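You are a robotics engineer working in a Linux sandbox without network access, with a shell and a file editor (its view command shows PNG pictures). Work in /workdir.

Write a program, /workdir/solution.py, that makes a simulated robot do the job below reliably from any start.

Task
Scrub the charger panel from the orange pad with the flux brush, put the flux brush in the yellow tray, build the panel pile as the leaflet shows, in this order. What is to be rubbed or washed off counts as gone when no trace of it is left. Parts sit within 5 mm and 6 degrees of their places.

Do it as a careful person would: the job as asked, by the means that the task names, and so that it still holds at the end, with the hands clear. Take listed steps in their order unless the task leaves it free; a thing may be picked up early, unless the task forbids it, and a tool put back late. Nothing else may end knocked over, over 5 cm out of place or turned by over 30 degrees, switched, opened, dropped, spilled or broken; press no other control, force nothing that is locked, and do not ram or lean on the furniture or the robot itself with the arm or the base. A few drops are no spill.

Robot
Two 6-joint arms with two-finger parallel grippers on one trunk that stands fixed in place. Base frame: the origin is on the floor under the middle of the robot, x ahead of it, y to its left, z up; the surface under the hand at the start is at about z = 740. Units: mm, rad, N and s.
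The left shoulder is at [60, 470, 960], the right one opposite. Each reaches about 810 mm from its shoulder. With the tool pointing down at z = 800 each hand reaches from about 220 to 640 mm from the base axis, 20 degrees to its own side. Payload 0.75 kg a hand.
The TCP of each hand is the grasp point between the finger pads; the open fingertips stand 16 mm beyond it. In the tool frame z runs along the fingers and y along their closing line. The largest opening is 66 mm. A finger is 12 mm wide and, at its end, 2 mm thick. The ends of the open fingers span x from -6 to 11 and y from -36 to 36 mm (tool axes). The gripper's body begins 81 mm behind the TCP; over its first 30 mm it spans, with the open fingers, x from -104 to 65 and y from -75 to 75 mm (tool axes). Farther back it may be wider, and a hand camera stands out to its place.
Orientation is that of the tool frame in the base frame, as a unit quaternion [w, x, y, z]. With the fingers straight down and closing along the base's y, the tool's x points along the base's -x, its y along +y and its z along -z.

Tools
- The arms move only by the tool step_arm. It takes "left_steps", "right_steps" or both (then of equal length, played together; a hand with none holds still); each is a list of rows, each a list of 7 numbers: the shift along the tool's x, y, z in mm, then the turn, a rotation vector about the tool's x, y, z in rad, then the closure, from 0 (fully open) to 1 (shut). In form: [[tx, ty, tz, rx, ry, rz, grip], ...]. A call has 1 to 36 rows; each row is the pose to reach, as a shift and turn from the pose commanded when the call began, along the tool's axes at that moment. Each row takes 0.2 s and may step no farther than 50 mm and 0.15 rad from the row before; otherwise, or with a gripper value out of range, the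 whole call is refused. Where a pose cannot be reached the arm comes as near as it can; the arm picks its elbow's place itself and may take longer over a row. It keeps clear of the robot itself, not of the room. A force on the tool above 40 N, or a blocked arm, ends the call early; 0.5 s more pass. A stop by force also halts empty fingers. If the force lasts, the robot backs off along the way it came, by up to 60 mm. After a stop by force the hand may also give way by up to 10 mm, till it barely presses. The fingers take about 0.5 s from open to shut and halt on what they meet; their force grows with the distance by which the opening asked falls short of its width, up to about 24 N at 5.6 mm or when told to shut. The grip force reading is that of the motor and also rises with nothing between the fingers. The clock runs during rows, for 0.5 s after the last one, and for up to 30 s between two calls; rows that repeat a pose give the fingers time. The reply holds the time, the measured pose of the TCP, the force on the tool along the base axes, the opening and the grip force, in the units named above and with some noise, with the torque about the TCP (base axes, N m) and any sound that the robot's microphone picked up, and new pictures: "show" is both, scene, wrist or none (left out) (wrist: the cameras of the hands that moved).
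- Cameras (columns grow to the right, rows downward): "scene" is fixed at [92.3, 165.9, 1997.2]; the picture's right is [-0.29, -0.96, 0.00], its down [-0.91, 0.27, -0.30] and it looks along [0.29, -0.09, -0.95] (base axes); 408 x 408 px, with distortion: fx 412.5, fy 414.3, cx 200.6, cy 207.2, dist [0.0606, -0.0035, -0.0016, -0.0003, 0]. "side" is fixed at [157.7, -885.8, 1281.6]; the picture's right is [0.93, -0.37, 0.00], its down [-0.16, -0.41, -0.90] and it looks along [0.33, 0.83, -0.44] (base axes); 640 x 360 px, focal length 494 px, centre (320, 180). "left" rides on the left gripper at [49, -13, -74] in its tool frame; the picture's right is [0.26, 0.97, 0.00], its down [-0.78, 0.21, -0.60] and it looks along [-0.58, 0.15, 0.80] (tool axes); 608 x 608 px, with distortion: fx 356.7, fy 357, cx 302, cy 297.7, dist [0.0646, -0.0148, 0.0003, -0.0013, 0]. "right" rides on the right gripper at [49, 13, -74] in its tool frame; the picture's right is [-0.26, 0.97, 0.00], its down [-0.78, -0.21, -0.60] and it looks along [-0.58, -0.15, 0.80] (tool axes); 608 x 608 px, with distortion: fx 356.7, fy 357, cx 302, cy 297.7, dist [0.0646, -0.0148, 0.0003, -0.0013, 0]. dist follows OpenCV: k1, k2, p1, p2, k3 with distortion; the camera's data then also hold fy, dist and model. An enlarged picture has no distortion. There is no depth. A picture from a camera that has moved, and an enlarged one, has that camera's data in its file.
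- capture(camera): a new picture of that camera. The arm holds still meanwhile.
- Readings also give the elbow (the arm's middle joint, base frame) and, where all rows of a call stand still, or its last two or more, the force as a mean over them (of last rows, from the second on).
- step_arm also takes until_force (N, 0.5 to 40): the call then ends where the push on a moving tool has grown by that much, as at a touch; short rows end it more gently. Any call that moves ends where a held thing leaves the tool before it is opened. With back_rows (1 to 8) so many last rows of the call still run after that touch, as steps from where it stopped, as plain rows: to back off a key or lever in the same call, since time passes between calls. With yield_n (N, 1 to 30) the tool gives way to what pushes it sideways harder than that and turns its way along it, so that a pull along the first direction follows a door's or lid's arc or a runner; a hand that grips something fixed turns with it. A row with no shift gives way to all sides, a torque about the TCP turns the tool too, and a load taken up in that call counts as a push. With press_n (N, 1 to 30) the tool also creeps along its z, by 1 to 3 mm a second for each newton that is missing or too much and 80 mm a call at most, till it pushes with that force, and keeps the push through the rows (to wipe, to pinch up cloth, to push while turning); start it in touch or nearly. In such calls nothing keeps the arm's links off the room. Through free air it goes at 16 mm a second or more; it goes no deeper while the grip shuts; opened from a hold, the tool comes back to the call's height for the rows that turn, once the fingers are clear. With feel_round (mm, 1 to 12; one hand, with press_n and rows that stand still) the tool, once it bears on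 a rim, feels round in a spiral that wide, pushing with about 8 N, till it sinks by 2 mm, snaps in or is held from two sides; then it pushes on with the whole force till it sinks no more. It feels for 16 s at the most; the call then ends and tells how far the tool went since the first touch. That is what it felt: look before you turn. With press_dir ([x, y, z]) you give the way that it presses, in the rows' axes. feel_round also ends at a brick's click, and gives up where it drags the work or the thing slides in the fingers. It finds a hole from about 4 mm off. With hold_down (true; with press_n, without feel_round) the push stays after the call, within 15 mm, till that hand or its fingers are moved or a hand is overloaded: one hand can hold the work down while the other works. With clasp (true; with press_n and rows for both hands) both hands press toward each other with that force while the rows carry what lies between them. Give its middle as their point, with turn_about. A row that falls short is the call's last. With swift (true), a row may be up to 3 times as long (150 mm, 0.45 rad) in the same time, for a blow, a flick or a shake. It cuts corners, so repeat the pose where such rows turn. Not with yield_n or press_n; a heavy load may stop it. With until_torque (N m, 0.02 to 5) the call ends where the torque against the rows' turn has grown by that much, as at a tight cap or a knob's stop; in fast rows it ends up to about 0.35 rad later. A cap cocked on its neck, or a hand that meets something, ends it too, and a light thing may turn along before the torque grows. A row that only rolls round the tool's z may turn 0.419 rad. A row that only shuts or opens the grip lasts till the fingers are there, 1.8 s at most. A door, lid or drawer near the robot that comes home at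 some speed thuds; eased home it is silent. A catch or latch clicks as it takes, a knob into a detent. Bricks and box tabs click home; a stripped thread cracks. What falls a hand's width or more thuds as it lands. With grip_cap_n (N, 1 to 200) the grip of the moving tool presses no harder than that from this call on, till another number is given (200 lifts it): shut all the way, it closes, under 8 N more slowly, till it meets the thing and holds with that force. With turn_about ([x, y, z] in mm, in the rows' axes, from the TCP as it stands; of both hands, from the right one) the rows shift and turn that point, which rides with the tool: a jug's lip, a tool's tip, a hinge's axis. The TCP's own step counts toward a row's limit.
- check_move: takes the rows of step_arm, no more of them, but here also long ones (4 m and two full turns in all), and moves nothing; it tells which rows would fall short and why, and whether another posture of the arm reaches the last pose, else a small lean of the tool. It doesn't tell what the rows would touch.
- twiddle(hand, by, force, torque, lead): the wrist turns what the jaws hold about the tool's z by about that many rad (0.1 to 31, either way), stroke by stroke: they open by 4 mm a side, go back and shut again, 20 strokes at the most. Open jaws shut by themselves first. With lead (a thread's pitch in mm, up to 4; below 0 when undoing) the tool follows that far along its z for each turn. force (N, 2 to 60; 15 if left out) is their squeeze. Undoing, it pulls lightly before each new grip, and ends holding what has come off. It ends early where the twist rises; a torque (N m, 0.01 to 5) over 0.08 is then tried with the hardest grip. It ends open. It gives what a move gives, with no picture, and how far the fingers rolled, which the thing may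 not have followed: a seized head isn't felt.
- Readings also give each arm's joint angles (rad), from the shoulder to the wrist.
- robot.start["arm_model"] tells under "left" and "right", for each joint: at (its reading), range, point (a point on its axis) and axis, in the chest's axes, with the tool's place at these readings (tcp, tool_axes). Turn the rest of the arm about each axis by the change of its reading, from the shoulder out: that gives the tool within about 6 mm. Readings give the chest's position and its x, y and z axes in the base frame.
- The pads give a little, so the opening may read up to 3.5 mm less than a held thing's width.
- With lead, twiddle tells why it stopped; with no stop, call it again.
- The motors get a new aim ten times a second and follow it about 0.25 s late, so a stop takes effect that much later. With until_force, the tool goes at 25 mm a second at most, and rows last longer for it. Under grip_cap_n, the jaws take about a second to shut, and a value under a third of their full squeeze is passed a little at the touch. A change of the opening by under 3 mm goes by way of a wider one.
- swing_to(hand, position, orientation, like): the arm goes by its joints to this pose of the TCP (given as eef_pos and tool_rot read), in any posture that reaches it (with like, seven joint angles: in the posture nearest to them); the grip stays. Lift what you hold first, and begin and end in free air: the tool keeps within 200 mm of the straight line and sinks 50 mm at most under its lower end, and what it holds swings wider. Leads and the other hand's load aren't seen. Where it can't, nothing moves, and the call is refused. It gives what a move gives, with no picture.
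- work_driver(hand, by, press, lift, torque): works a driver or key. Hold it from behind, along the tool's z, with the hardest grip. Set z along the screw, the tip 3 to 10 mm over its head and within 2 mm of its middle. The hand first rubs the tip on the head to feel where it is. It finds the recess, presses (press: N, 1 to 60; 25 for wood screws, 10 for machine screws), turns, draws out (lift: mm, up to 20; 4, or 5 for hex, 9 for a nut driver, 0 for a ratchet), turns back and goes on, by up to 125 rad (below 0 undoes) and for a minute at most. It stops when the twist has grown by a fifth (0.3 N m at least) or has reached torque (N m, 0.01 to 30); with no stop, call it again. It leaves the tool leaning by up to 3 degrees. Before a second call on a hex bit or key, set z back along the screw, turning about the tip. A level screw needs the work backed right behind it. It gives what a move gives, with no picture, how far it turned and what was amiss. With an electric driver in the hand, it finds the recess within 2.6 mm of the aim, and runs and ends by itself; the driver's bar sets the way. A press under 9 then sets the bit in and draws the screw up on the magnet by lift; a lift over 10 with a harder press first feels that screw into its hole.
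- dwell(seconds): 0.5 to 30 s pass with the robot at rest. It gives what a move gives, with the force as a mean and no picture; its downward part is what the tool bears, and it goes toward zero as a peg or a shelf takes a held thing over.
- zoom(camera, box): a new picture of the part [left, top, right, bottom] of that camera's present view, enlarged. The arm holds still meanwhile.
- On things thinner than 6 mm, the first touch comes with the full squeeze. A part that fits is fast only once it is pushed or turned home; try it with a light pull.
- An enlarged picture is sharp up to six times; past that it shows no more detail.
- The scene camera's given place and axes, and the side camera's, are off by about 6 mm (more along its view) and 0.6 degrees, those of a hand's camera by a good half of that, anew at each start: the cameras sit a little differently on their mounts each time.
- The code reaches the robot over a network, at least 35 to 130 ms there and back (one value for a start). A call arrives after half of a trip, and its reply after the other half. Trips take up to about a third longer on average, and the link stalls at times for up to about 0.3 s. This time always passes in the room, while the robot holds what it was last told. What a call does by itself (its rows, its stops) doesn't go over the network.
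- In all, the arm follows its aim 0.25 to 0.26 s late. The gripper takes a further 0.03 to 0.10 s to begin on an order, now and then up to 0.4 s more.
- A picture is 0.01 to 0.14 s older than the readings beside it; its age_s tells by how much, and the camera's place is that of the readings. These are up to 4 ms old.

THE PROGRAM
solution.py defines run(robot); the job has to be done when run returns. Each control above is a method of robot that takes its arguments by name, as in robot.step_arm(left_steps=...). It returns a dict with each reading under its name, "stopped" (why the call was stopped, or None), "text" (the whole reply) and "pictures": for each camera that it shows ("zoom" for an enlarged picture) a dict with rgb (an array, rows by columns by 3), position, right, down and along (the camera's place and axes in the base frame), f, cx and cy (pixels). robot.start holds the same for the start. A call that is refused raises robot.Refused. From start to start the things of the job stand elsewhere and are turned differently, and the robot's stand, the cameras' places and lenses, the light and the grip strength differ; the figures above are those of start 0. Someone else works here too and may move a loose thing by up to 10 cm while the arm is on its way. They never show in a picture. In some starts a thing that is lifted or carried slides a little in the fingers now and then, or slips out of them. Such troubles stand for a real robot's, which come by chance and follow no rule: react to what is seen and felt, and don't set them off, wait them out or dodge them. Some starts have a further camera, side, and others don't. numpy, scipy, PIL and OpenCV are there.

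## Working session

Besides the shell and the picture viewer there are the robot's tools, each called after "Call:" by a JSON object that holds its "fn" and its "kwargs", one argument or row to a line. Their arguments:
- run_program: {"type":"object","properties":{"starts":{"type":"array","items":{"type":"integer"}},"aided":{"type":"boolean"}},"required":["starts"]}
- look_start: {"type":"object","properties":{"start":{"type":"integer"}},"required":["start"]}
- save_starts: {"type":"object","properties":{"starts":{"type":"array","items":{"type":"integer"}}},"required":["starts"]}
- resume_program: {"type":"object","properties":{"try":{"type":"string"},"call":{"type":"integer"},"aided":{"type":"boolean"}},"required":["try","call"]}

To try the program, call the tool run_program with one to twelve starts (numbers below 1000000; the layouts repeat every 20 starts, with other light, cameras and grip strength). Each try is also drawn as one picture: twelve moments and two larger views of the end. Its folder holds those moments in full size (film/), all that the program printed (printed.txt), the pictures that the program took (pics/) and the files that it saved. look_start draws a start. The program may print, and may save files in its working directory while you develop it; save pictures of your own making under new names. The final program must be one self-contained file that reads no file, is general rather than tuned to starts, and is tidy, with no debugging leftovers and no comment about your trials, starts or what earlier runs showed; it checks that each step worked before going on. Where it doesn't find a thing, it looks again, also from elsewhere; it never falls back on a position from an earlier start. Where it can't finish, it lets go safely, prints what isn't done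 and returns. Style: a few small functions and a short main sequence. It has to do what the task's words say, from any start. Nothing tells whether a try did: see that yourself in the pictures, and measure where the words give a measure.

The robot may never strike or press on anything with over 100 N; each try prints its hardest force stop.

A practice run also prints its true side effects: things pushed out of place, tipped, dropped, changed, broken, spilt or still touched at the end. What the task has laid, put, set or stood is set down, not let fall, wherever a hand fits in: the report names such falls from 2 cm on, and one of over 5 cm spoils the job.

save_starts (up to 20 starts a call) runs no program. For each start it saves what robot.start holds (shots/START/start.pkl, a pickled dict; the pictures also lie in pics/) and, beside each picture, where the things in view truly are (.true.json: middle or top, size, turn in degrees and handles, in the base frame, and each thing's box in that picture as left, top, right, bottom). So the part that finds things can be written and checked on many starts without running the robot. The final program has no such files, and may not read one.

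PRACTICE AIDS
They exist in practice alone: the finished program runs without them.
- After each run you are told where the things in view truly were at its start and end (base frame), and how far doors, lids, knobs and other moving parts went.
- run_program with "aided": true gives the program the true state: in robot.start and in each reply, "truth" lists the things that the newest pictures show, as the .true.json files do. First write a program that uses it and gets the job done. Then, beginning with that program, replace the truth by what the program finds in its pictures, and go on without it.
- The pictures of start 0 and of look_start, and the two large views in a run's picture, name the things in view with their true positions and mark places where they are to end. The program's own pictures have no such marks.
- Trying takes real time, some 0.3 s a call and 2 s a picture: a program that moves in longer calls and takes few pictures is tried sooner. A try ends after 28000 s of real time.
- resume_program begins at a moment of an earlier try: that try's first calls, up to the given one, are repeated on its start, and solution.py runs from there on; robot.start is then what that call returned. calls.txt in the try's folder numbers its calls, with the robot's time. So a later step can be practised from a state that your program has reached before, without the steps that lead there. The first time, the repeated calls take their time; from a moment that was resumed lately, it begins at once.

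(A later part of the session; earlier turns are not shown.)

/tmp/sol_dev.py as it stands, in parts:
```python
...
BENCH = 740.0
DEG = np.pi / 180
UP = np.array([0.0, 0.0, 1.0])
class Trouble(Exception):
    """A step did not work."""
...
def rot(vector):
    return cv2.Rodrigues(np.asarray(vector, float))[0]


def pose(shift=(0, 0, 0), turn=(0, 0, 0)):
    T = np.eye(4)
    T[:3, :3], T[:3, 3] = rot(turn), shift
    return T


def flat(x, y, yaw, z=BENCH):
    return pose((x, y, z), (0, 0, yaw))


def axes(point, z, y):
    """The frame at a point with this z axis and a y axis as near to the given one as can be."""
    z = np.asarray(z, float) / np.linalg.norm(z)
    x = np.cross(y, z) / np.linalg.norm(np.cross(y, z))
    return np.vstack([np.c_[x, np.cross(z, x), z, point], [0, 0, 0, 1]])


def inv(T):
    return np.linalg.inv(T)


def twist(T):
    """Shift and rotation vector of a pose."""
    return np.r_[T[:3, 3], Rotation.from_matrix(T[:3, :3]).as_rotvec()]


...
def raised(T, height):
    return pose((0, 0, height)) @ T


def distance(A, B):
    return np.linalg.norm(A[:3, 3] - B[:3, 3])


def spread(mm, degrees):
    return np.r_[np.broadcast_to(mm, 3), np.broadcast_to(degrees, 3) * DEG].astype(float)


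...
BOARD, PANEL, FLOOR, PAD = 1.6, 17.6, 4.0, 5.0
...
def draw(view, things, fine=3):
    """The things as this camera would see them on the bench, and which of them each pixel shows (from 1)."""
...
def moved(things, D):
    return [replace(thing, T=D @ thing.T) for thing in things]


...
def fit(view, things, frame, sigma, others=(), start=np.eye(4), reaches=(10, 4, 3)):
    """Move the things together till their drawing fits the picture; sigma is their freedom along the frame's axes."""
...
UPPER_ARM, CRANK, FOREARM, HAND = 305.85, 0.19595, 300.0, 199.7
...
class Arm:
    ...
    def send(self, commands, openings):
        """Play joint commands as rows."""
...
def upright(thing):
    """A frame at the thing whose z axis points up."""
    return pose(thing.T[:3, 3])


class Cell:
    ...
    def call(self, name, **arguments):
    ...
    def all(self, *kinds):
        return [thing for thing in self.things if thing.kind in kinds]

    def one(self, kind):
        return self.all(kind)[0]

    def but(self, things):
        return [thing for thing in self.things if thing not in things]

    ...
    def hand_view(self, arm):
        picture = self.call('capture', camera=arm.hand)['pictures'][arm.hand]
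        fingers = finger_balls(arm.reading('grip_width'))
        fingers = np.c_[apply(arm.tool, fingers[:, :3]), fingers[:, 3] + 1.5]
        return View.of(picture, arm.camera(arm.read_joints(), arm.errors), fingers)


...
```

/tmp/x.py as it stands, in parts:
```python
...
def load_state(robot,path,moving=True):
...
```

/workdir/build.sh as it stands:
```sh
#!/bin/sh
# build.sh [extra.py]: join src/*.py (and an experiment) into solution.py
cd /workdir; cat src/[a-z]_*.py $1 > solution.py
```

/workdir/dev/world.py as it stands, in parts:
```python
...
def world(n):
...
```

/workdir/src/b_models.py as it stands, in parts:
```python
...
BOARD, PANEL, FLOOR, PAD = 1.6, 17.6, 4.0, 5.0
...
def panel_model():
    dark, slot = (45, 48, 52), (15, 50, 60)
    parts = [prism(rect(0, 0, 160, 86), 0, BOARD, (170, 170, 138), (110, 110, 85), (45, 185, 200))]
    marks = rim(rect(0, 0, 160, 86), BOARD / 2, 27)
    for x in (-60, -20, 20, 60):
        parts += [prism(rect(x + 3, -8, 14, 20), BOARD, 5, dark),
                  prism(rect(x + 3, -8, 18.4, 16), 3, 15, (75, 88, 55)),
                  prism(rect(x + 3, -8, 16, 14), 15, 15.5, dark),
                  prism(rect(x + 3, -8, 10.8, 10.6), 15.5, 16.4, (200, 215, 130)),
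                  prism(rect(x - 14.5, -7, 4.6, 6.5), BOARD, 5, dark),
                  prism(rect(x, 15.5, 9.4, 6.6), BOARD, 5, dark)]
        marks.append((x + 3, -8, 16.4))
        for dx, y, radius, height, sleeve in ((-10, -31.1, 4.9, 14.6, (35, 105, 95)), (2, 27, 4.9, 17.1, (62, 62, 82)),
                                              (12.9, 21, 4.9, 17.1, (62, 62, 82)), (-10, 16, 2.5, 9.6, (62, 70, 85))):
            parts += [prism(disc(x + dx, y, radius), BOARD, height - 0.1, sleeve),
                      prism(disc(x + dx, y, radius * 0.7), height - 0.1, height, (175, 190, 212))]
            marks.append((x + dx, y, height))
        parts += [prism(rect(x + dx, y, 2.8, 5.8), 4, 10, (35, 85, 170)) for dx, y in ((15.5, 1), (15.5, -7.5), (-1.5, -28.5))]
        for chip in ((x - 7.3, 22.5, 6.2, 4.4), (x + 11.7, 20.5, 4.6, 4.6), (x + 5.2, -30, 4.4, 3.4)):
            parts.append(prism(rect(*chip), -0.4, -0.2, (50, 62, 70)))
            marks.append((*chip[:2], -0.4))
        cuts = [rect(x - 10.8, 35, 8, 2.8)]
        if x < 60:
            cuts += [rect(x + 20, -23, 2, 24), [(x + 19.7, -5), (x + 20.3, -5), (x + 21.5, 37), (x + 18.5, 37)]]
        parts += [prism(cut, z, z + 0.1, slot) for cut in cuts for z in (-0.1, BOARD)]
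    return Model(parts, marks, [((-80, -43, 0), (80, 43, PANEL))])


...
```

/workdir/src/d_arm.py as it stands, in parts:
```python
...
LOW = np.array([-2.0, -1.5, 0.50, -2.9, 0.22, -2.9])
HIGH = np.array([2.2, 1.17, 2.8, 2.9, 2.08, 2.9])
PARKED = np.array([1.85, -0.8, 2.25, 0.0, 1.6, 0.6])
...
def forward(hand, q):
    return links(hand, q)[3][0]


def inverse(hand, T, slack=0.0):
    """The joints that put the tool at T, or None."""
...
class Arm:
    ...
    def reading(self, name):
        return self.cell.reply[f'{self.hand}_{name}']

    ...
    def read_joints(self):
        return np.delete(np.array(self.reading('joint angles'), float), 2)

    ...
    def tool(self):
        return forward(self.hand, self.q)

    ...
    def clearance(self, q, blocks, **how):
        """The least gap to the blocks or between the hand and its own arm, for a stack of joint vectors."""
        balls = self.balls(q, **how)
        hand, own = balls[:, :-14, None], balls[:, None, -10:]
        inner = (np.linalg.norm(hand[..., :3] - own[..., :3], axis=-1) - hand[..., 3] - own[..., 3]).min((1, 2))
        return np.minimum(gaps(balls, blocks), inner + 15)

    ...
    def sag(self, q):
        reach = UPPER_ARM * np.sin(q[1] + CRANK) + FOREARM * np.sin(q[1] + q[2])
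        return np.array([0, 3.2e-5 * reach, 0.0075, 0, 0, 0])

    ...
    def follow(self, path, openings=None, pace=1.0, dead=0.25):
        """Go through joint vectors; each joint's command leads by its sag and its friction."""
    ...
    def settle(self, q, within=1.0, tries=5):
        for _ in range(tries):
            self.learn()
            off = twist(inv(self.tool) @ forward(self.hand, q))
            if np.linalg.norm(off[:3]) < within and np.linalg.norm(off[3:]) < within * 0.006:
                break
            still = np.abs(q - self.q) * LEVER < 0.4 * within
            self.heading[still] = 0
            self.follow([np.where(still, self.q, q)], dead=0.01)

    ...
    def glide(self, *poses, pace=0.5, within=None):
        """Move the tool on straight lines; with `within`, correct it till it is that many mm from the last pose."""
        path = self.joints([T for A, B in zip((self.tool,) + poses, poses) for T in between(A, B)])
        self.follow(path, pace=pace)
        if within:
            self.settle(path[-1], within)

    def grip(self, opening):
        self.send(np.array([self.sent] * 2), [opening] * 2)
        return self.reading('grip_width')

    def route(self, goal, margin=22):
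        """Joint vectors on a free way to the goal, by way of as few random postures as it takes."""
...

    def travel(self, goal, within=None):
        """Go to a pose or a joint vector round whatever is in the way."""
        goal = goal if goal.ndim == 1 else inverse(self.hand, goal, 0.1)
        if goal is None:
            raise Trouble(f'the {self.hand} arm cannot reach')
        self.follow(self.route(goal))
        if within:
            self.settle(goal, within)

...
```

```bash
cd /workdir; cat > src/f_panels.py <<'EOF'

# ---------------------------------------------------------------- taking and setting down

NEAR = spread((15, 15, 3), (0.7, 0.7, 8))
IN_HAND = spread(8, 8)


def room(arm, poses, blocks, **how):
    """The least gap on the way through these tool poses; far below zero where the arm cannot follow them."""
    path = []
    for T in poses:
        path.append(inverse(arm.hand, T))
        if path[-1] is None or np.abs(path[-1] - path[-min(2, len(path))]).max() > 1.1:
            return -1000.0
    return arm.clearance(path, blocks, **how).min()


def backed(T, way):
    return T @ pose((0, 0, -way))


def neighbours(cell, things, reach=260):
    return [other for other in cell.but(things) if distance(other.T, things[0].T) < reach and other.kind != 'leaflet']


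def look(cell, arm, thing, sigma=NEAR, reaches=(12, 5, 3)):
    """Correct a thing's pose from a picture of the hand's camera; tells whether it was seen."""
    view = cell.hand_view(arm)
    found = fit(view, [thing], upright(thing), sigma, neighbours(cell, [thing]), reaches=reaches)
    DEBUG(view, thing, found, cell)
    if found.holds():
        thing.T = found.D @ thing.T
    return found.holds()


def panel_holds():
    """The ways to hold a panel by an inner transformer, as (cost, tool pose in the panel's frame)."""
    holds = []
    for x, closing, lean in itertools.product((-17, 23), ((0, 1, 0), (0, -1, 0), (1, 0, 0), (-1, 0, 0)),
                                              np.array([0, 12, -12, 24, -24, 34, -34, 44, -44]) * DEG):
        z = rot(np.multiply(closing, lean)) @ -UP
        tips = np.array([x + 3 * z[0], -8 + 3 * z[1], 5.5 + 6 * abs(np.sin(lean))])
        holds.append((abs(lean) / DEG / 4 + abs(x) / 6 + 6 * abs(closing[0]), axes(tips, z, closing) @ pose((-2.5, 0, -16))))
    return sorted(holds, key=lambda hold: hold[0])


PANEL_HOLDS = panel_holds()
PANEL_OPENING = 30.0


def clear_height(cell, T):
    """How far a thing at T has to be raised to be free of the carrier's posts, or of its neighbours."""
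    return max(35.0, BENCH + 95 - T[2, 3]) if distance(cell.one('carrier').T, T) < 130 else 35.0


def hold_rooms(cell, arm, panel, T):
    """The room that each hold leaves the arm over a panel at T."""
    blocks, height = cell.blocks(arm, [panel]), clear_height(cell, T)
    return np.array([room(arm, [T @ hold, raised(T @ hold, height / 2), raised(T @ hold, height)], blocks, opening=PANEL_OPENING, skip=3)
                     for _, hold in PANEL_HOLDS])


def best_hold(*rooms):
    """Cost and hold for a move between places with these rooms."""
    least = np.min(rooms, axis=0)
    costs = np.where(least > 4, [cost for cost, _ in PANEL_HOLDS] + 2 * np.maximum(12 - least, 0), np.inf)
    return costs.min(), PANEL_HOLDS[costs.argmin()][1]


def take_panel(cell, arm, panel, hold):
    arm.travel(backed(panel.T @ hold, 90), opening=PANEL_OPENING)
    if not look(cell, arm, panel):
        raise Trouble('the panel is not where it was')
    arm.glide(raised(panel.T @ hold, 20), within=1.5)
    if not look(cell, arm, panel):
        raise Trouble('the panel is not where it was')
    arm.glide(raised(panel.T @ hold, 13), pace=0.2, within=1.0)
    arm.glide(panel.T @ hold, pace=0.15, within=1.5)
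    NOTE('at hold', arm, panel.T @ hold)
    width = arm.grip(0)
    NOTE(f'shut {width}', arm, panel.T @ hold)
    arm.held, arm.in_hand = panel, inv(arm.tool) @ panel.T
    arm.glide(raised(arm.tool, clear_height(cell, panel.T)), pace=0.25)
    check_hold(cell, arm)


def check_hold(cell, arm):
    """See how the thing lies in the fingers."""
    seen = look(cell, arm, arm.held, IN_HAND, (20, 8, 4))
    if not seen:
        raise Trouble(f'the {arm.held.kind} has slipped')
    print('in hand moved', twist(inv(arm.in_hand) @ inv(arm.tool) @ arm.held.T) / spread(1, 1))
    arm.in_hand = inv(arm.tool) @ arm.held.T


def set_panel(cell, arm, goal):
    height = clear_height(cell, goal)
    arm.travel(raised(goal, height) @ inv(arm.in_hand))
    check_hold(cell, arm)
    T = goal @ inv(arm.in_hand)
    arm.glide(raised(T, height), within=2)
    arm.glide(raised(T, 20), pace=0.25, within=1)
    arm.glide(raised(T, 3), pace=0.15, within=0.8)
    NOTE('over goal', arm, raised(T, 3))
    arm.glide(raised(T, -1), pace=0.1)
    NOTE('at goal', arm, T)
    arm.held.T, arm.held = goal, None
    arm.grip(PANEL_OPENING)
    arm.glide(raised(arm.tool, height), pace=0.25)
EOF
python3 - <<'EOF'
p='/workdir/src/d_arm.py'; s=open(p).read()
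s=s.replace('''    def travel(self, goal, within=None):''','''    def travel(self, goal, within=None, opening=None):''')
s=s.replace("        self.follow(self.route(goal))\n","        self.follow(self.route(goal), opening)\n")
open(p,'w').write(s)
EOF
cat >> dev/debug.py <<'EOF'
SHOT=[0]
def overlay(view,things):
    drawn,owner=draw(view,things); im=view.rgb.copy()
    e=cv2.Canny(drawn,60,120)>0; im[e]=(im[e]*0.4+np.array([255,0,255])*0.6); return im
def DEBUG(view,thing,found,cell):
    SHOT[0]+=1
    T=found.D@thing.T; d=np.r_[T[:3,3]-thing.T[:3,3],twist(found.D)[3:]/DEG]
    print(f'look {SHOT[0]} {thing.kind} {found.good}/{found.visible}',d.round(1))
    cv2.imwrite(f'look{SHOT[0]:03d}.jpg',overlay(view,moved([thing],found.D))[...,::-1])
    pickle.dump((view.rgb,view.K,view.C,view.hidden,thing.kind,thing.T,[(t.kind,t.T) for t in cell.things if t is not thing]),open(f'look{SHOT[0]:03d}.pkl','wb'))
def NOTE(text,arm,T):
    print(text,f't={arm.cell.reply["time"]:.0f}','off',np.r_[arm.tool[:3,3]-T[:3,3],twist(arm.tool@inv(T))[3:]/DEG].round(1),'F',arm.reading('force'))
def TRUTH(reply,*names):
    for t in reply.get('truth',[]):
        if 'centre' in t and any(n in t['name'] for n in names): print('   true',t['name'],t['centre'],t['yaw'],t['tilt'],t['foot_top_z'])
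EOF
cat > /tmp/t.py <<'EOF'
import sys; sys.path.insert(0,'/workdir/dev')
from world import *
def name(h):
    z=h[:3,2]; return f"{'x' if abs(h[0,1])>.5 else 'y'}{np.degrees(np.arccos(-z[2])):.0f}"
for n in range(20):
    c=world(n); t=time.time(); out=[]
    C=c.one('carrier').T
    ps=[p for p in c.all('panel') if p.T[2,2]>0]
    for y in (45,-45):
        g=C@pose((0,y,FLOOR)); R={a:hold_rooms(c,a,ps[0],g) for a in c.arms}
        out.append(f'| {y}:')
        for p in ps:
            b=min([(*best_hold(R[a],hold_rooms(c,a,p,p.T)),a.hand[0]) for a in c.arms],key=lambda b:b[0])
            out.append(b[2]+name(b[1]) if b[0]<1e9 else '--')
        out.append('any '+','.join(a.hand[0]+(name(best_hold(R[a])[1]) if best_hold(R[a])[0]<1e9 else '--') for a in c.arms))
    print(n,' '.join(out),round(time.time()-t,1))
EOF
python3 /tmp/t.py
```

```text
0 | 45: -- -- -- -- -- any l--,r-- | -45: -- rx44 lx12 lx12 lx34 any lx12,rx44 0.5
1 | 45: -- -- -- -- -- any l--,r-- | -45: -- -- ly34 lx24 lx24 any ly34,r-- 0.5
2 | 45: -- -- ly0 ly0 ly0 any ly0,r-- | -45: ry24 ry24 ly0 ly0 ly0 any ly0,ry24 0.6
3 | 45: rx44 -- -- -- -- any l--,rx44 | -45: ry12 rx12 ry24 -- -- any l--,ry12 0.5
4 | 45: ry12 ry12 -- ly12 lx12 any ly12,ry12 | -45: ry0 ry0 lx0 ly0 ly0 any ly0,ry0 0.8
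5 | 45: ly34 -- ly12 lx0 ly12 any ly12,r-- | -45: -- -- ly0 ly0 ly0 any ly0,r-- 0.6
6 | 45: -- -- ly24 ly34 -- any ly24,rx44 | -45: -- -- -- -- -- any l--,r-- 0.5
7 | 45: -- -- -- -- -- any l--,r-- | -45: rx24 rx24 ly24 lx24 lx24 any ly24,rx24 0.5
8 | 45: ly34 -- ly24 lx24 lx24 any ly24,r-- | -45: -- -- ly0 ly0 ly0 any ly0,r-- 0.6
9 | 45: rx34 rx34 -- -- -- any ly34,rx34 | -45: ry12 ry12 ly24 ly12 ly12 any ly12,ry12 0.7
10 | 45: -- -- lx34 lx34 -- any lx34,r-- | -45: ry34 -- ly0 ly12 ly0 any ly0,ry34 0.6
11 | 45: rx44 -- -- -- -- any l--,rx44 | -45: ry12 -- -- -- -- any l--,ry12 0.5
12 | 45: ly24 -- ly12 ly12 ly12 any ly12,r-- | -45: ly24 -- ly0 ly0 ly0 any ly0,r-- 0.5
13 | 45: ry24 ry24 ly24 lx24 lx24 any ly24,ry24 | -45: ry0 ry0 ly0 ly0 ly0 any ly0,ry0 0.7
14 | 45: -- -- ly12 ly12 -- any ly12,r-- | -45: rx34 rx34 -- -- -- any l--,rx34 0.6
15 | 45: ly34 -- ly0 ly0 lx0 any ly0,r-- | -45: -- -- ly0 ly0 ly0 any ly0,ry44 0.6
16 | 45: ry24 ry24 -- lx24 lx24 any lx24,ry24 | -45: -- -- ly0 ly0 ly0 any ly0,r-- 0.6
17 | 45: -- -- ly12 ly12 ly12 any ly12,r-- | -45: ry24 ry24 ly0 ly0 ly0 any ly0,ry24 0.7
18 | 45: -- -- lx34 lx34 -- any lx34,r-- | -45: -- -- ly12 ly12 ly12 any ly12,r-- 0.5
19 | 45: ry12 ry12 ry12 ly34 -- any ly34,ry12 | -45: ry0 ry0 ly12 ly12 ly12 any ly12,ry0 0.7
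```

```bash
cd /workdir; cat > /tmp/t.py <<'EOF'
import sys; sys.path.insert(0,'/workdir/dev')
from world import *
c=world(0); C=c.one('carrier').T; g=C@pose((0,45,FLOOR)); a=c.arms[0]
print([ (j['range']) for j in c.robot.start['arm_model']['left']['joints']] if 'joints' in c.robot.start['arm_model']['left'] else c.robot.start['arm_model']['left'])
p=c.all('panel')[1]; bl=c.blocks(a,[p])
for cost,h in PANEL_HOLDS:
    T=g@h; w=T[:3,3]-HAND*T[:3,2]-[60,470,960]
    if np.linalg.norm(w)<612:
        q=inverse('left',T,1); q2=inverse('left',raised(T,91),1)
        print(h[:3,3].round(),h[:3,2].round(2),h[:3,1].round(),np.linalg.norm(w).round(),q,q2[2],a.clearance([q,q2],bl,opening=30,skip=3))
EOF
python3 /tmp/t.py
```

```text
{'at': [-0.77074, 0.02094, 0.0, 1.52786, -0.00419, 1.61076, -0.76864], 'range': [[-3.05433, 3.05433], [-1.81514, 1.22173], [0.0, 0.0], [0.03491, 3.10669], [-3.05433, 3.05433], [-1.8326, 2.19911], [-3.05433, 3.05433]], 'point': [[60.0, 470.0, -48.1], [60.0, 470.0, 0.0], [60.0, 470.0, 0.0], [107.2, 515.9, 298.7], [250.7, 655.1, 303.1], [322.4, 724.8, 305.3], [320.7, 723.8, 200.5]], 'axis': [[0.0, 0.0, -1.0], [-0.6966, 0.7175, 0.0], [0.0, 0.0, 0.0], [-0.6966, 0.7175, 0.0], [-0.7173, -0.6964, -0.0219], [-0.6967, 0.7174, 0.0042], [0.0159, 0.0096, 0.9998]], 'slides': [False, False, False, False, False, False, False], 'tcp': [319.3, 722.9, 105.6], 'tool_axes': [[-0.9999, -0.0029, 0.0152], [-0.0031, 1.0, -0.0095], [-0.0151, -0.0096, -0.9998]]}
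[-17. -17.  21.] [ 0.    0.56 -0.83] [1. 0. 0.] 603.0 [ 0.77  1.32  0.4  -0.48  1.03 -2.18] 0.3003758771327556 [19.27 82.19]
[-17. -13.  24.] [ 0.    0.56 -0.83] [-1.  0.  0.] 605.0 [ 0.77  1.38  0.27 -0.46  1.09  0.92] 0.19595 [19.83 85.37]
[-17. -19.  19.] [ 0.    0.69 -0.72] [1. 0. 0.] 585.0 [ 0.81  1.2   0.73 -0.79  0.8  -1.87] 0.7416341250781515 [ 0.11 64.89]
[-17. -15.  23.] [ 0.    0.69 -0.72] [-1.  0.  0.] 587.0 [ 0.8   1.21  0.7  -0.77  0.82  1.25] 0.7078307857312103 [16.75 89.72]
```

```bash
cd /workdir; sed -i 's/^HIGH = np.array(\[2.2, 1.17,/HIGH = np.array([2.2, 1.19,/' src/d_arm.py; cat > dev/x3.py <<'EOF'
def mk(x,y,closing,lean):
    z = rot(np.multiply(closing, lean*DEG)) @ -UP
    tips = np.array([x + 3 * z[0], y + 3 * z[1], 5.5 + 6 * abs(np.sin(lean*DEG))])
    return axes(tips, z, closing) @ pose((-2.5, 0, -16))
def run(robot):
    cell=load_state(robot,'/workdir/runs/009_start0/state.pkl'); arm=cell.arms[0]
    panel=min(cell.all('panel'),key=lambda p:np.linalg.norm(p.T[:2,3]-[375,246]))
    for x,y,closing,lean in [(-17,-8,(0,1,0),0),(-17,-8,(1,0,0),0),(10,-31.1,(1,0,0),0),(-57,-8,(1,0,0),0)]:
        opts=[mk(x,y,np.multiply(closing,s),lean*s) for s in (1,-1)]
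        opts=[h for h in opts if inverse('left',panel.T@h) is not None]
        hold=min(opts,key=lambda h:abs(inverse('left',panel.T@h)[5]))
        print('=====',x,y,closing,lean)
        try:
            take_panel(cell,arm,panel,hold)
            set_panel(cell,arm,flat(375,246,67*DEG))
            r=robot.capture(camera='left'); 
            for t in r['truth']:
                if 'centre' in t and np.linalg.norm(np.array(t['centre'][:2])-[375,246])<50: print(t['centre'],t['yaw'],t['tilt'])
        except Trouble as e:
            print(e); break
EOF
cat dev/debug.py dev/x3.py > /tmp/x.py; ./build.sh /tmp/x.py
```

```text
(no output)
```

Call:
{"fn": "resume_program", "kwargs": {
  "try": "009_start0",
  "call": 43,
  "aided": true
}}

```text
start 0: the program ran to its end; ended at 135 s after 19 calls; force stops 0; side effects: pile panel is still touched; picture: runs/010_start0/film.png
truly, at the start (base frame, mm): flux brush middle [371.0, -242.0, 747.0], turned 96.0 degrees; charger panel middle [389.0, 37.0, 754.0], turned 95.0 degrees; yellow tray top [585.0, -382.0, 744.0], turned -83.0 degrees; panel carrier middle [575.0, 34.0, 778.0], turned -89.0 degrees; charger panel middle [477.0, -185.0, 749.0], turned 85.0 degrees; charger panel middle [608.0, -192.0, 749.0], turned -86.0 degrees; separator sheet middle [588.0, 379.0, 838.0], turned -2.0 degrees; charger panel middle [375.0, 246.0, 749.0], turned 67.0 degrees; charger panel middle [509.0, 246.0, 749.0], turned -88.0 degrees; separator sheet middle [589.0, 419.0, 838.0], turned -2.0 degrees; charger panel middle [647.0, 261.0, 749.0], turned -106.0 degrees; cardboard cover middle [591.0, 462.0, 838.0], turned -2.0 degrees; orange pad middle [389.0, 37.0, 742.0], turned -87.0 degrees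; yellow tray middle [585.0, -382.0, 750.0], turned -83.0 degrees
truly, at the end (base frame, mm): flux brush middle [371.0, -242.0, 747.0], turned 96.0 degrees; charger panel middle [389.0, 37.0, 754.0], turned 95.0 degrees; yellow tray top [585.0, -382.0, 744.0], turned -83.0 degrees; panel carrier middle [575.0, 34.0, 778.0], turned -89.0 degrees; charger panel middle [477.0, -185.0, 749.0], turned 85.0 degrees; charger panel middle [608.0, -192.0, 749.0], turned -86.0 degrees; separator sheet middle [588.0, 379.0, 838.0], turned -2.0 degrees; charger panel middle [375.0, 248.0, 782.0], turned 67.0 degrees; charger panel middle [509.0, 246.0, 749.0], turned -88.0 degrees; separator sheet middle [589.0, 419.0, 838.0], turned -2.0 degrees; charger panel middle [647.0, 261.0, 749.0], turned -106.0 degrees; cardboard cover middle [591.0, 462.0, 838.0], turned -2.0 degrees; orange pad middle [389.0, 37.0, 742.0], turned -87.0 degrees; sheet holder middle [590.0, 422.0, 762.0], turned -92.0 degrees
truly, parts that move: bottom third small parts cabinet drawer slides from 0 (shut) to 125 (open) mm: 0 at the start, 0 to 0 on the way, 0 at the end
===== -17 -8 (0, 1, 0) 0
look 1 panel 23/24 [-0.6 -1.   0.5  0.2 -0.1  0.1]
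look 2 panel 13/15 [-0.6  0.5 -0.5  0.5 -0.1 -0.1]
at hold t=132 off [ 0.  -0.3  1.3  0.2 -0.1 -0.2] F [-3.8, 1.3, 9.8]
shut 15.5 t=133 off [ 0.6 -0.6  0.1  0.1 -0.3  0. ] F [1.3, -1.5, 10.8]
look 3 panel 8/8 [ 0.1 -0.7  0.4 -1.1  0.6  0.5]
the panel has slipped
```

```bash
cd /workdir; cat mont.py | head -20; python3 mont.py pics/a.png 3 540 runs/010_start0/look00{1,2,3}.jpg; cat runs/010_start0/calls.txt | tail -20 | tr '\n' ';'
```

```text
import sys,cv2,numpy as np
def mont(out,files,cols=3,size=520):
    ims=[]
    for f in files:
        i=cv2.imread(f) if isinstance(f,str) else f
        s=size/max(i.shape[:2]); i=cv2.resize(i,None,fx=s,fy=s,interpolation=cv2.INTER_CUBIC if s>1 else cv2.INTER_AREA)
        if isinstance(f,str): cv2.putText(i,f.split('/')[-1][:-4],(3,14),0,0.45,(0,255,255),1)
        ims.append(i)
    H=max(i.shape[0] for i in ims); W=max(i.shape[1] for i in ims)
    ims=[np.pad(i,((0,H-i.shape[0]),(0,W-i.shape[1]),(0,0))) for i in ims]
    while len(ims)%cols: ims.append(np.zeros_like(ims[0]))
    cv2.imwrite(out,np.vstack([np.hstack(ims[r:r+cols]) for r in range(0,len(ims),cols)]))
if __name__=='__main__':
    mont(sys.argv[1],sys.argv[4:],int(sys.argv[2]),int(sys.argv[3]))
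43 113.1 s step_arm;44 116.4 s step_arm;45 116.5 s capture;46 118.5 s step_arm;47 119.5 s step_arm;48 120.6 s step_arm;49 121.6 s step_arm;50 122.7 s step_arm;51 122.8 s capture;52 124.3 s step_arm;53 125.4 s step_arm;54 126.4 s step_arm;55 127.4 s step_arm;56 128.5 s step_arm;57 129.6 s step_arm;58 131.0 s step_arm;59 132.0 s step_arm;60 133.3 s step_arm;61 135.1 s step_arm;62 135.2 s capture;
```

View /workdir/pics/a.png

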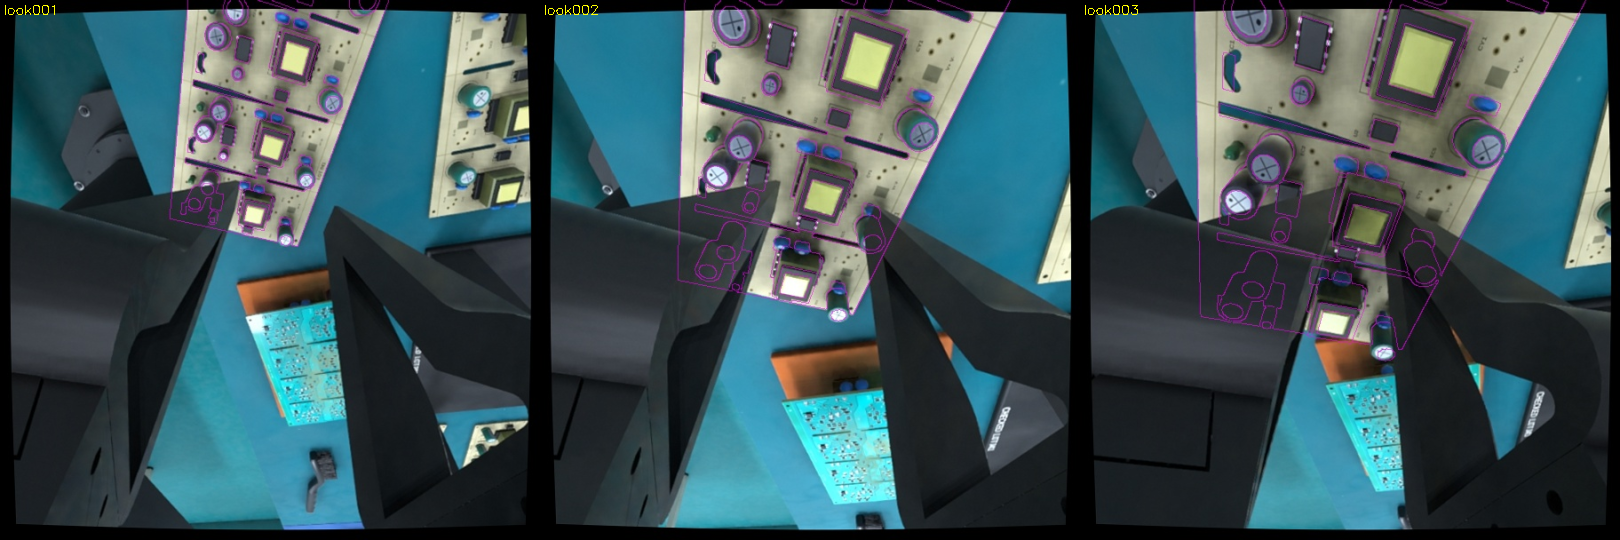

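```bash
cd /workdir; python3 - <<'EOF'
p='src/b_models.py'; s=open(p).read()
s=s.replace("        marks.append((x + 3, -8, 16.4))\n","        marks += [(x + 3 + dx, -8 + dy, 16.4) for dx in (-5.4, 5.4) for dy in (-5.3, 5.3)]\n        marks += [(x - 14.5, -7, 5), (x, 15.5, 5), (x + 15.5, 1, 10), (x + 15.5, -7.5, 10), (x - 1.5, -28.5, 10)]\n")
s=s.replace("        if x < 60:\n","        if x < 60:\n            marks += [(x + 20, y, BOARD) for y in (-35, -11, 37)]\n")
open(p,'w').write(s)
p='src/d_arm.py'; s=open(p).read()
s=s.replace("            off = twist(inv(self.tool) @ forward(self.hand, q))\n","            off = twist(inv(self.tool) @ forward(self.hand, q))\n            LOG(self, q, off)\n")
open(p,'w').write(s)
EOF
cat >> dev/debug.py <<'EOF'
def LOG(arm,q,off):
    print('  err',((arm.q-q)*1000).round(1),'cmd-read',((arm.sent-arm.read_joints()+arm.sag(arm.q))*1000).round(1),'head',arm.heading.astype(int),np.linalg.norm(off[:3]).round(1))
EOF
cat dev/debug.py dev/x3.py > /tmp/x.py; ./build.sh /tmp/x.py
```

```text
(no output)
```

Call:
{"fn": "resume_program", "kwargs": {
  "try": "009_start0",
  "call": 43,
  "aided": true
}}

```text
start 0: the program ran to its end; ended at 136 s after 19 calls; force stops 1, the hardest at 44 N; side effects: none; picture: runs/011_start0/film.png
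truly, at the start (base frame, mm): flux brush middle [371.0, -242.0, 747.0], turned 96.0 degrees; charger panel middle [389.0, 37.0, 754.0], turned 95.0 degrees; yellow tray top [585.0, -382.0, 744.0], turned -83.0 degrees; panel carrier middle [575.0, 34.0, 778.0], turned -89.0 degrees; charger panel middle [477.0, -185.0, 749.0], turned 85.0 degrees; charger panel middle [608.0, -192.0, 749.0], turned -86.0 degrees; separator sheet middle [588.0, 379.0, 838.0], turned -2.0 degrees; charger panel middle [375.0, 246.0, 749.0], turned 67.0 degrees; charger panel middle [509.0, 246.0, 749.0], turned -88.0 degrees; separator sheet middle [589.0, 419.0, 838.0], turned -2.0 degrees; charger panel middle [647.0, 261.0, 749.0], turned -106.0 degrees; cardboard cover middle [591.0, 462.0, 838.0], turned -2.0 degrees; orange pad middle [389.0, 37.0, 742.0], turned -87.0 degrees; yellow tray middle [585.0, -382.0, 750.0], turned -83.0 degrees
truly, at the end (base frame, mm): flux brush middle [371.0, -242.0, 747.0], turned 96.0 degrees; charger panel middle [389.0, 37.0, 754.0], turned 95.0 degrees; yellow tray top [585.0, -382.0, 744.0], turned -83.0 degrees; panel carrier middle [575.0, 34.0, 778.0], turned -89.0 degrees; charger panel middle [477.0, -185.0, 749.0], turned 85.0 degrees; charger panel middle [608.0, -192.0, 749.0], turned -86.0 degrees; separator sheet middle [588.0, 379.0, 838.0], turned -2.0 degrees; charger panel middle [376.0, 245.0, 749.0], turned 67.0 degrees; charger panel middle [509.0, 246.0, 749.0], turned -88.0 degrees; separator sheet middle [589.0, 419.0, 838.0], turned -2.0 degrees; charger panel middle [647.0, 261.0, 749.0], turned -106.0 degrees; cardboard cover middle [591.0, 462.0, 838.0], turned -2.0 degrees; orange pad middle [389.0, 37.0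, 742.0], turned -87.0 degrees; sheet holder middle [590.0, 422.0, 762.0], turned -92.0 degrees
===== -17 -8 (0, 1, 0) 0
look 1 panel 48/50 [-0.6 -0.9  0.5  0.2 -0.1  0.2]
  err [ -2.7   6.1  -6.  -26.    5.   16.1] cmd-read [  4.7   6.9  13.   29.5  -9.  -19.1] head [ 1  1  1  1 -1 -1] 4.9
  err [-0.7  4.1  3.  -9.  -4.   0.1] cmd-read [  5.4 -17.2   9.9  31.   -5.1 -19.1] head [ 1 -1  1  1 -1 -1] 3.0
  err [-0.7 -0.9 -4.  -7.   2.   6.1] cmd-read [  1.7 -16.3  -3.   29.    2.  -14.1] head [ 0 -1 -1  1  1  0] 2.2
  err [-0.7 -0.9  4.  -4.  -4.  -2.9] cmd-read [  1.7  -4.7   5.9  26.    4.4 -16.2] head [ 0  0  1  1  0 -1] 1.2
look 2 panel 34/39 [-0.7 -0.7 -0.5  0.2 -0.1 -0.3]
  err [-4.1 -0.  -4.7  1.   3.3  5.4] cmd-read [ 9.5  7.   1.6 21.  -8.4 -2.4] head [ 1  1 -1  1 -1  1] 2.2
  err [  1.9  -0.   -4.7 -11.    0.3   0.4] cmd-read [  7.6  -4.6  10.5  20.8  -8.7 -16.6] head [ 1  0  1  0 -1 -1] 2.3
  err [ -0.1  -0.    4.3 -11.   -3.7   9.4] cmd-read [ -1.9  -4.7   6.2  32.    0.6 -18.5] head [-1  0  1  1  0  0] 2.0
  err [ -0.1  -0.   -0.7 -11.    5.3   7.4] cmd-read [  2.8  -4.7   2.3  33.   -3.3 -24. ] head [ 0  0 -1  1  1 -1] 1.7
  err [-0.1 -0.  -0.7 -4.   2.3 -4.6] cmd-read [  2.8  -4.7   4.3  26.  -10.9 -16.4] head [ 0  0  0  1 -1 -1] 0.6
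  err [ -2.1 -13.    0.3 -10.6  -1.6   9.8] cmd-read [  4.9  20.    6.   32.6  -9.3 -26.2] head [ 0  1  1  1 -1 -1] 6.3
  err [ -2.1 -13.    0.3  -8.6  -3.6   4.8] cmd-read [  9.7  33.    4.1  30.6  -4.3 -25.8] head [ 1  1  0  1  0 -1] 6.4
  err [ -2.1 -11.   -1.7  -8.6  -3.6   4.8] cmd-read [ 11.8  44.1   6.1  30.6   0.3 -11.7] head [1 1 0 1 1 0] 6.3
  err [ -2.1  -8.  -10.7  -8.6   8.4   6.8] cmd-read [ 13.8  49.1  16.7  30.6  -8.  -13.7] head [1 1 1 1 1 0] 7.3
the left arm stopped: stopped in row 2 (left hand): the force on the tool passed its limit at 44 N (the readings are from after the stop); the commanded pose is now the measured one
```

```bash
cd /workdir; head -75 runs/011_start0/printed.txt | sed 's/  */ /g'; grep -v err runs/011_start0/printed.txt | tail -n +14| sed 's/  */ /g'
```

```text
===== -17 -8 (0, 1, 0) 0
look 1 panel 48/50 [-0.6 -0.9 0.5 0.2 -0.1 0.2]
 err [ -2.7 6.1 -6. -26. 5. 16.1] cmd-read [ 4.7 6.9 13. 29.5 -9. -19.1] head [ 1 1 1 1 -1 -1] 4.9
 err [-0.7 4.1 3. -9. -4. 0.1] cmd-read [ 5.4 -17.2 9.9 31. -5.1 -19.1] head [ 1 -1 1 1 -1 -1] 3.0
 err [-0.7 -0.9 -4. -7. 2. 6.1] cmd-read [ 1.7 -16.3 -3. 29. 2. -14.1] head [ 0 -1 -1 1 1 0] 2.2
 err [-0.7 -0.9 4. -4. -4. -2.9] cmd-read [ 1.7 -4.7 5.9 26. 4.4 -16.2] head [ 0 0 1 1 0 -1] 1.2
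look 2 panel 34/39 [-0.7 -0.7 -0.5 0.2 -0.1 -0.3]
 err [-4.1 -0. -4.7 1. 3.3 5.4] cmd-read [ 9.5 7. 1.6 21. -8.4 -2.4] head [ 1 1 -1 1 -1 1] 2.2
 err [ 1.9 -0. -4.7 -11. 0.3 0.4] cmd-read [ 7.6 -4.6 10.5 20.8 -8.7 -16.6] head [ 1 0 1 0 -1 -1] 2.3
 err [ -0.1 -0. 4.3 -11. -3.7 9.4] cmd-read [ -1.9 -4.7 6.2 32. 0.6 -18.5] head [-1 0 1 1 0 0] 2.0
 err [ -0.1 -0. -0.7 -11. 5.3 7.4] cmd-read [ 2.8 -4.7 2.3 33. -3.3 -24. ] head [ 0 0 -1 1 1 -1] 1.7
 err [-0.1 -0. -0.7 -4. 2.3 -4.6] cmd-read [ 2.8 -4.7 4.3 26. -10.9 -16.4] head [ 0 0 0 1 -1 -1] 0.6
 err [ -2.1 -13. 0.3 -10.6 -1.6 9.8] cmd-read [ 4.9 20. 6. 32.6 -9.3 -26.2] head [ 0 1 1 1 -1 -1] 6.3
 err [ -2.1 -13. 0.3 -8.6 -3.6 4.8] cmd-read [ 9.7 33. 4.1 30.6 -4.3 -25.8] head [ 1 1 0 1 0 -1] 6.4
 err [ -2.1 -11. -1.7 -8.6 -3.6 4.8] cmd-read [ 11.8 44.1 6.1 30.6 0.3 -11.7] head [1 1 0 1 1 0] 6.3
 err [ -2.1 -8. -10.7 -8.6 8.4 6.8] cmd-read [ 13.8 49.1 16.7 30.6 -8. -13.7] head [1 1 1 1 1 0] 7.3
the left arm stopped: stopped in row 2 (left hand): the force on the tool passed its limit at 44 N (the readings are from after the stop); the commanded pose is now the measured one
```

```bash
cd /workdir; cat > dev/x4.py <<'EOF'
def sync(arm):
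    T = forward(arm.hand, arm.sent)
    r=arm.cell.call('swing_to', hand=arm.hand, position=T[:3, 3].tolist(), like=np.insert(arm.sent, 2, 0).tolist(),
                       orientation=np.roll(Rotation.from_matrix(T[:3, :3]).as_quat(), 1).tolist())
    return r
def show(t,arm): print(t,f"{arm.cell.reply['time']:.1f}",((arm.sent-arm.read_joints())*1000).round(0),arm.heading.astype(int))
def run(robot):
    cell=load_state(robot,'/workdir/runs/009_start0/state.pkl')
    for arm,p in zip(cell.arms,[(375,246),(477,-185)]):
        T=axes((*p,880),-UP,(0,1,0))
        arm.travel(T); show('arrived',arm)
        r=sync(arm); show('synced',arm)
        if arm.hand=='left': print(r['text'])
        cell.call('dwell',seconds=2); show('dwell',arm)
        q0=arm.sent.copy()
        for d in (0.06,0,-0.06,0,0.01,0.02,0.03,0.02,0.01,0):
            arm.send(np.array([(arm.sent+q0+d)/2]+[q0+d]*2),[66]*3); show(f'{d:5}',arm)
        sync(arm); show('synced',arm)
EOF
cat dev/debug.py dev/x4.py > /tmp/x.py; ./build.sh /tmp/x.py
```

```text
(no output)
```

Call:
{"fn": "resume_program", "kwargs": {
  "try": "009_start0",
  "call": 43
}}

```text
start 0: the program ran to its end; ended at 154 s after 28 calls; force stops 0; side effects: none; picture: runs/012_start0/film.png
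truly, at the start (base frame, mm): flux brush middle [371.0, -242.0, 747.0], turned 96.0 degrees; charger panel middle [389.0, 37.0, 754.0], turned 95.0 degrees; yellow tray top [585.0, -382.0, 744.0], turned -83.0 degrees; panel carrier middle [575.0, 34.0, 778.0], turned -89.0 degrees; charger panel middle [477.0, -185.0, 749.0], turned 85.0 degrees; charger panel middle [608.0, -192.0, 749.0], turned -86.0 degrees; separator sheet middle [588.0, 379.0, 838.0], turned -2.0 degrees; charger panel middle [375.0, 246.0, 749.0], turned 67.0 degrees; charger panel middle [509.0, 246.0, 749.0], turned -88.0 degrees; separator sheet middle [589.0, 419.0, 838.0], turned -2.0 degrees; charger panel middle [647.0, 261.0, 749.0], turned -106.0 degrees; cardboard cover middle [591.0, 462.0, 838.0], turned -2.0 degrees; orange pad middle [389.0, 37.0, 742.0], turned -87.0 degrees; yellow tray middle [585.0, -382.0, 750.0], turned -83.0 degrees
truly, at the end (base frame, mm): flux brush middle [371.0, -242.0, 747.0], turned 96.0 degrees; charger panel middle [389.0, 37.0, 754.0], turned 95.0 degrees; yellow tray top [585.0, -382.0, 744.0], turned -83.0 degrees; panel carrier middle [575.0, 34.0, 778.0], turned -89.0 degrees; charger panel middle [477.0, -185.0, 749.0], turned 85.0 degrees; charger panel middle [608.0, -192.0, 749.0], turned -86.0 degrees; separator sheet middle [588.0, 379.0, 838.0], turned -2.0 degrees; charger panel middle [375.0, 246.0, 749.0], turned 67.0 degrees; charger panel middle [509.0, 246.0, 749.0], turned -88.0 degrees; separator sheet middle [589.0, 419.0, 838.0], turned -2.0 degrees; charger panel middle [647.0, 261.0, 749.0], turned -106.0 degrees; cardboard cover middle [591.0, 462.0, 838.0], turned -2.0 degrees; orange pad middle [389.0, 37.0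, 742.0], turned -87.0 degrees; yellow tray middle [585.0, -382.0, 750.0], turned -83.0 degrees; sheet holder middle [590.0, 422.0, 762.0], turned -92.0 degrees; leaflet middle [835.0, -74.0, 873.0], turned -95.0 degrees
arrived 116.4 [ -2.  -3. -13.  19.  -2. -10.] [-1  1 -1  1 -1  1]
synced 117.2 [ -2.  -4. -11.   7.  -4.  -3.] [-1  1 -1  1 -1  1]
time: 117.2
left_eef_pos: [376.2, 243.1, 878.1]
left_tool_rot: [0.009, -0.023, 1.0, 0.005]
left_force: [-8.5, 5.4, 0.0]
left_wrist_torque: [-0.11, -0.34, -0.09]
left_grip_width: 66.1
left_grip_force: 0.1
left_joint angles: [0.632, 0.251, 0.0, 1.874, -0.023, 1.009, 0.688]
left_elbow: [166.4, 390.7, 1236.9]
right_eef_pos: [27.8, -338.1, 1050.5]
right_tool_rot: [0.037, -0.578, 0.815, 0.031]
right_force: [-1.1, 4.7, 2.0]
right_wrist_torque: [0.22, 0.21, 0.0]
right_grip_width: 65.9
right_grip_force: 0.1
right_joint angles: [1.883, -0.817, 0.0, 2.251, -0.049, 1.627, 0.644]
right_elbow: [114.7, -641.6, 1209.3]
chest position: [0.1, -0.1, 960.0]
chest axes: [[1.0, 0.0, 0.0], [0.0, 1.0, 0.0], [0.0, 0.0, 1.0]]
dwell 119.8 [ -2.  -6. -10.   5.  -4.  -3.] [-1  1 -1  1 -1  1]
 0.06 121.1 [ 1. -4.  3.  0.  0.  1.] [-1  1 -1  1 -1  1]
    0 122.3 [ -2. -29. -10.  -2.  -7.   1.] [-1  1 -1  1 -1  1]
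-0.06 123.7 [ -1. -29. -12.  -4.  -3.  -2.] [-1  1 -1  1 -1  1]
    0 124.9 [ 2. -3. -1.  0.  5.  3.] [-1  1 -1  1 -1  1]
 0.01 126.2 [-1. -3.  0.  4.  3. -5.] [-1  1 -1  1 -1  1]
 0.02 127.4 [ 1. -4.  3.  4. -3.  5.] [-1  1 -1  1 -1  1]
 0.03 128.6 [-1. -4. -1.  7.  4.  1.] [-1  1 -1  1 -1  1]
 0.02 129.9 [ -3. -14.  -5.  -3.  -8.  -2.] [-1  1 -1  1 -1  1]
 0.01 131.1 [ -6. -24. -12.  -3.  -6.  -1.] [-1  1 -1  1 -1  1]
    0 132.3 [ -2. -29. -11.  -6.  -6.  -3.] [-1  1 -1  1 -1  1]
synced 133.2 [ -2. -29. -11.  -6.  -6.  -3.] [-1  1 -1  1 -1  1]
arrived 137.2 [  0.   8. -10.  -4.  -1.   2.] [-1  1 -1  1 -1 -1]
synced 138.0 [  0. -10. -10.  -2.  -2.   0.] [-1  1 -1  1 -1 -1]
dwell 140.7 [  0. -11.  -8.  -2.  -4.   0.] [-1  1 -1  1 -1 -1]
 0.06 141.9 [ 1. -7.  2.  4.  4.  8.] [-1  1 -1  1 -1 -1]
    0 143.1 [  2. -36. -15.  -6.  -4.   0.] [-1  1 -1  1 -1 -1]
-0.06 144.4 [ -1. -29. -21.  -6.  -3.  -3.] [-1  1 -1  1 -1 -1]
    0 145.7 [  0.  -3. -10.  -0.   3.   2.] [-1  1 -1  1 -1 -1]
 0.01 146.9 [ 5. -5. -7. -3.  4. 10.] [-1  1 -1  1 -1 -1]
 0.02 148.2 [ 4. -7.  2. -0.  2.  4.] [-1  1 -1  1 -1 -1]
 0.03 149.4 [ 2. -4. -2.  2.  5.  5.] [-1  1 -1  1 -1 -1]
 0.02 150.7 [ -6. -16.  -9.  -0.  -7.  -3.] [-1  1 -1  1 -1 -1]
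 0.01 151.9 [ -4. -26. -14.  -3.   2.  -2.] [-1  1 -1  1 -1 -1]
    0 153.1 [ -4. -36. -13.  -6.  -6.  -2.] [-1  1 -1  1 -1 -1]
synced 153.9 [ -2. -36. -13.  -6.  -6.  -2.] [-1  1 -1  1 -1 -1]
```

```bash
cd /workdir; cat runs/012_start0/printed.txt | sed 's/  */ /g' | head -40
```

```text
arrived 116.4 [ -2. -3. -13. 19. -2. -10.] [-1 1 -1 1 -1 1]
synced 117.2 [ -2. -4. -11. 7. -4. -3.] [-1 1 -1 1 -1 1]
time: 117.2
left_eef_pos: [376.2, 243.1, 878.1]
left_tool_rot: [0.009, -0.023, 1.0, 0.005]
left_force: [-8.5, 5.4, 0.0]
left_wrist_torque: [-0.11, -0.34, -0.09]
left_grip_width: 66.1
left_grip_force: 0.1
left_joint angles: [0.632, 0.251, 0.0, 1.874, -0.023, 1.009, 0.688]
left_elbow: [166.4, 390.7, 1236.9]
right_eef_pos: [27.8, -338.1, 1050.5]
right_tool_rot: [0.037, -0.578, 0.815, 0.031]
right_force: [-1.1, 4.7, 2.0]
right_wrist_torque: [0.22, 0.21, 0.0]
right_grip_width: 65.9
right_grip_force: 0.1
right_joint angles: [1.883, -0.817, 0.0, 2.251, -0.049, 1.627, 0.644]
right_elbow: [114.7, -641.6, 1209.3]
chest position: [0.1, -0.1, 960.0]
chest axes: [[1.0, 0.0, 0.0], [0.0, 1.0, 0.0], [0.0, 0.0, 1.0]]
dwell 119.8 [ -2. -6. -10. 5. -4. -3.] [-1 1 -1 1 -1 1]
 0.06 121.1 [ 1. -4. 3. 0. 0. 1.] [-1 1 -1 1 -1 1]
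 0 122.3 [ -2. -29. -10. -2. -7. 1.] [-1 1 -1 1 -1 1]
-0.06 123.7 [ -1. -29. -12. -4. -3. -2.] [-1 1 -1 1 -1 1]
 0 124.9 [ 2. -3. -1. 0. 5. 3.] [-1 1 -1 1 -1 1]
 0.01 126.2 [-1. -3. 0. 4. 3. -5.] [-1 1 -1 1 -1 1]
 0.02 127.4 [ 1. -4. 3. 4. -3. 5.] [-1 1 -1 1 -1 1]
 0.03 128.6 [-1. -4. -1. 7. 4. 1.] [-1 1 -1 1 -1 1]
 0.02 129.9 [ -3. -14. -5. -3. -8. -2.] [-1 1 -1 1 -1 1]
 0.01 131.1 [ -6. -24. -12. -3. -6. -1.] [-1 1 -1 1 -1 1]
 0 132.3 [ -2. -29. -11. -6. -6. -3.] [-1 1 -1 1 -1 1]
synced 133.2 [ -2. -29. -11. -6. -6. -3.] [-1 1 -1 1 -1 1]
arrived 137.2 [ 0. 8. -10. -4. -1. 2.] [-1 1 -1 1 -1 -1]
synced 138.0 [ 0. -10. -10. -2. -2. 0.] [-1 1 -1 1 -1 -1]
dwell 140.7 [ 0. -11. -8. -2. -4. 0.] [-1 1 -1 1 -1 -1]
 0.06 141.9 [ 1. -7. 2. 4. 4. 8.] [-1 1 -1 1 -1 -1]
 0 143.1 [ 2. -36. -15. -6. -4. 0.] [-1 1 -1 1 -1 -1]
-0.06 144.4 [ -1. -29. -21. -6. -3. -3.] [-1 1 -1 1 -1 -1]
 0 145.7 [ 0. -3. -10. -0. 3. 2.] [-1 1 -1 1 -1 -1]
```

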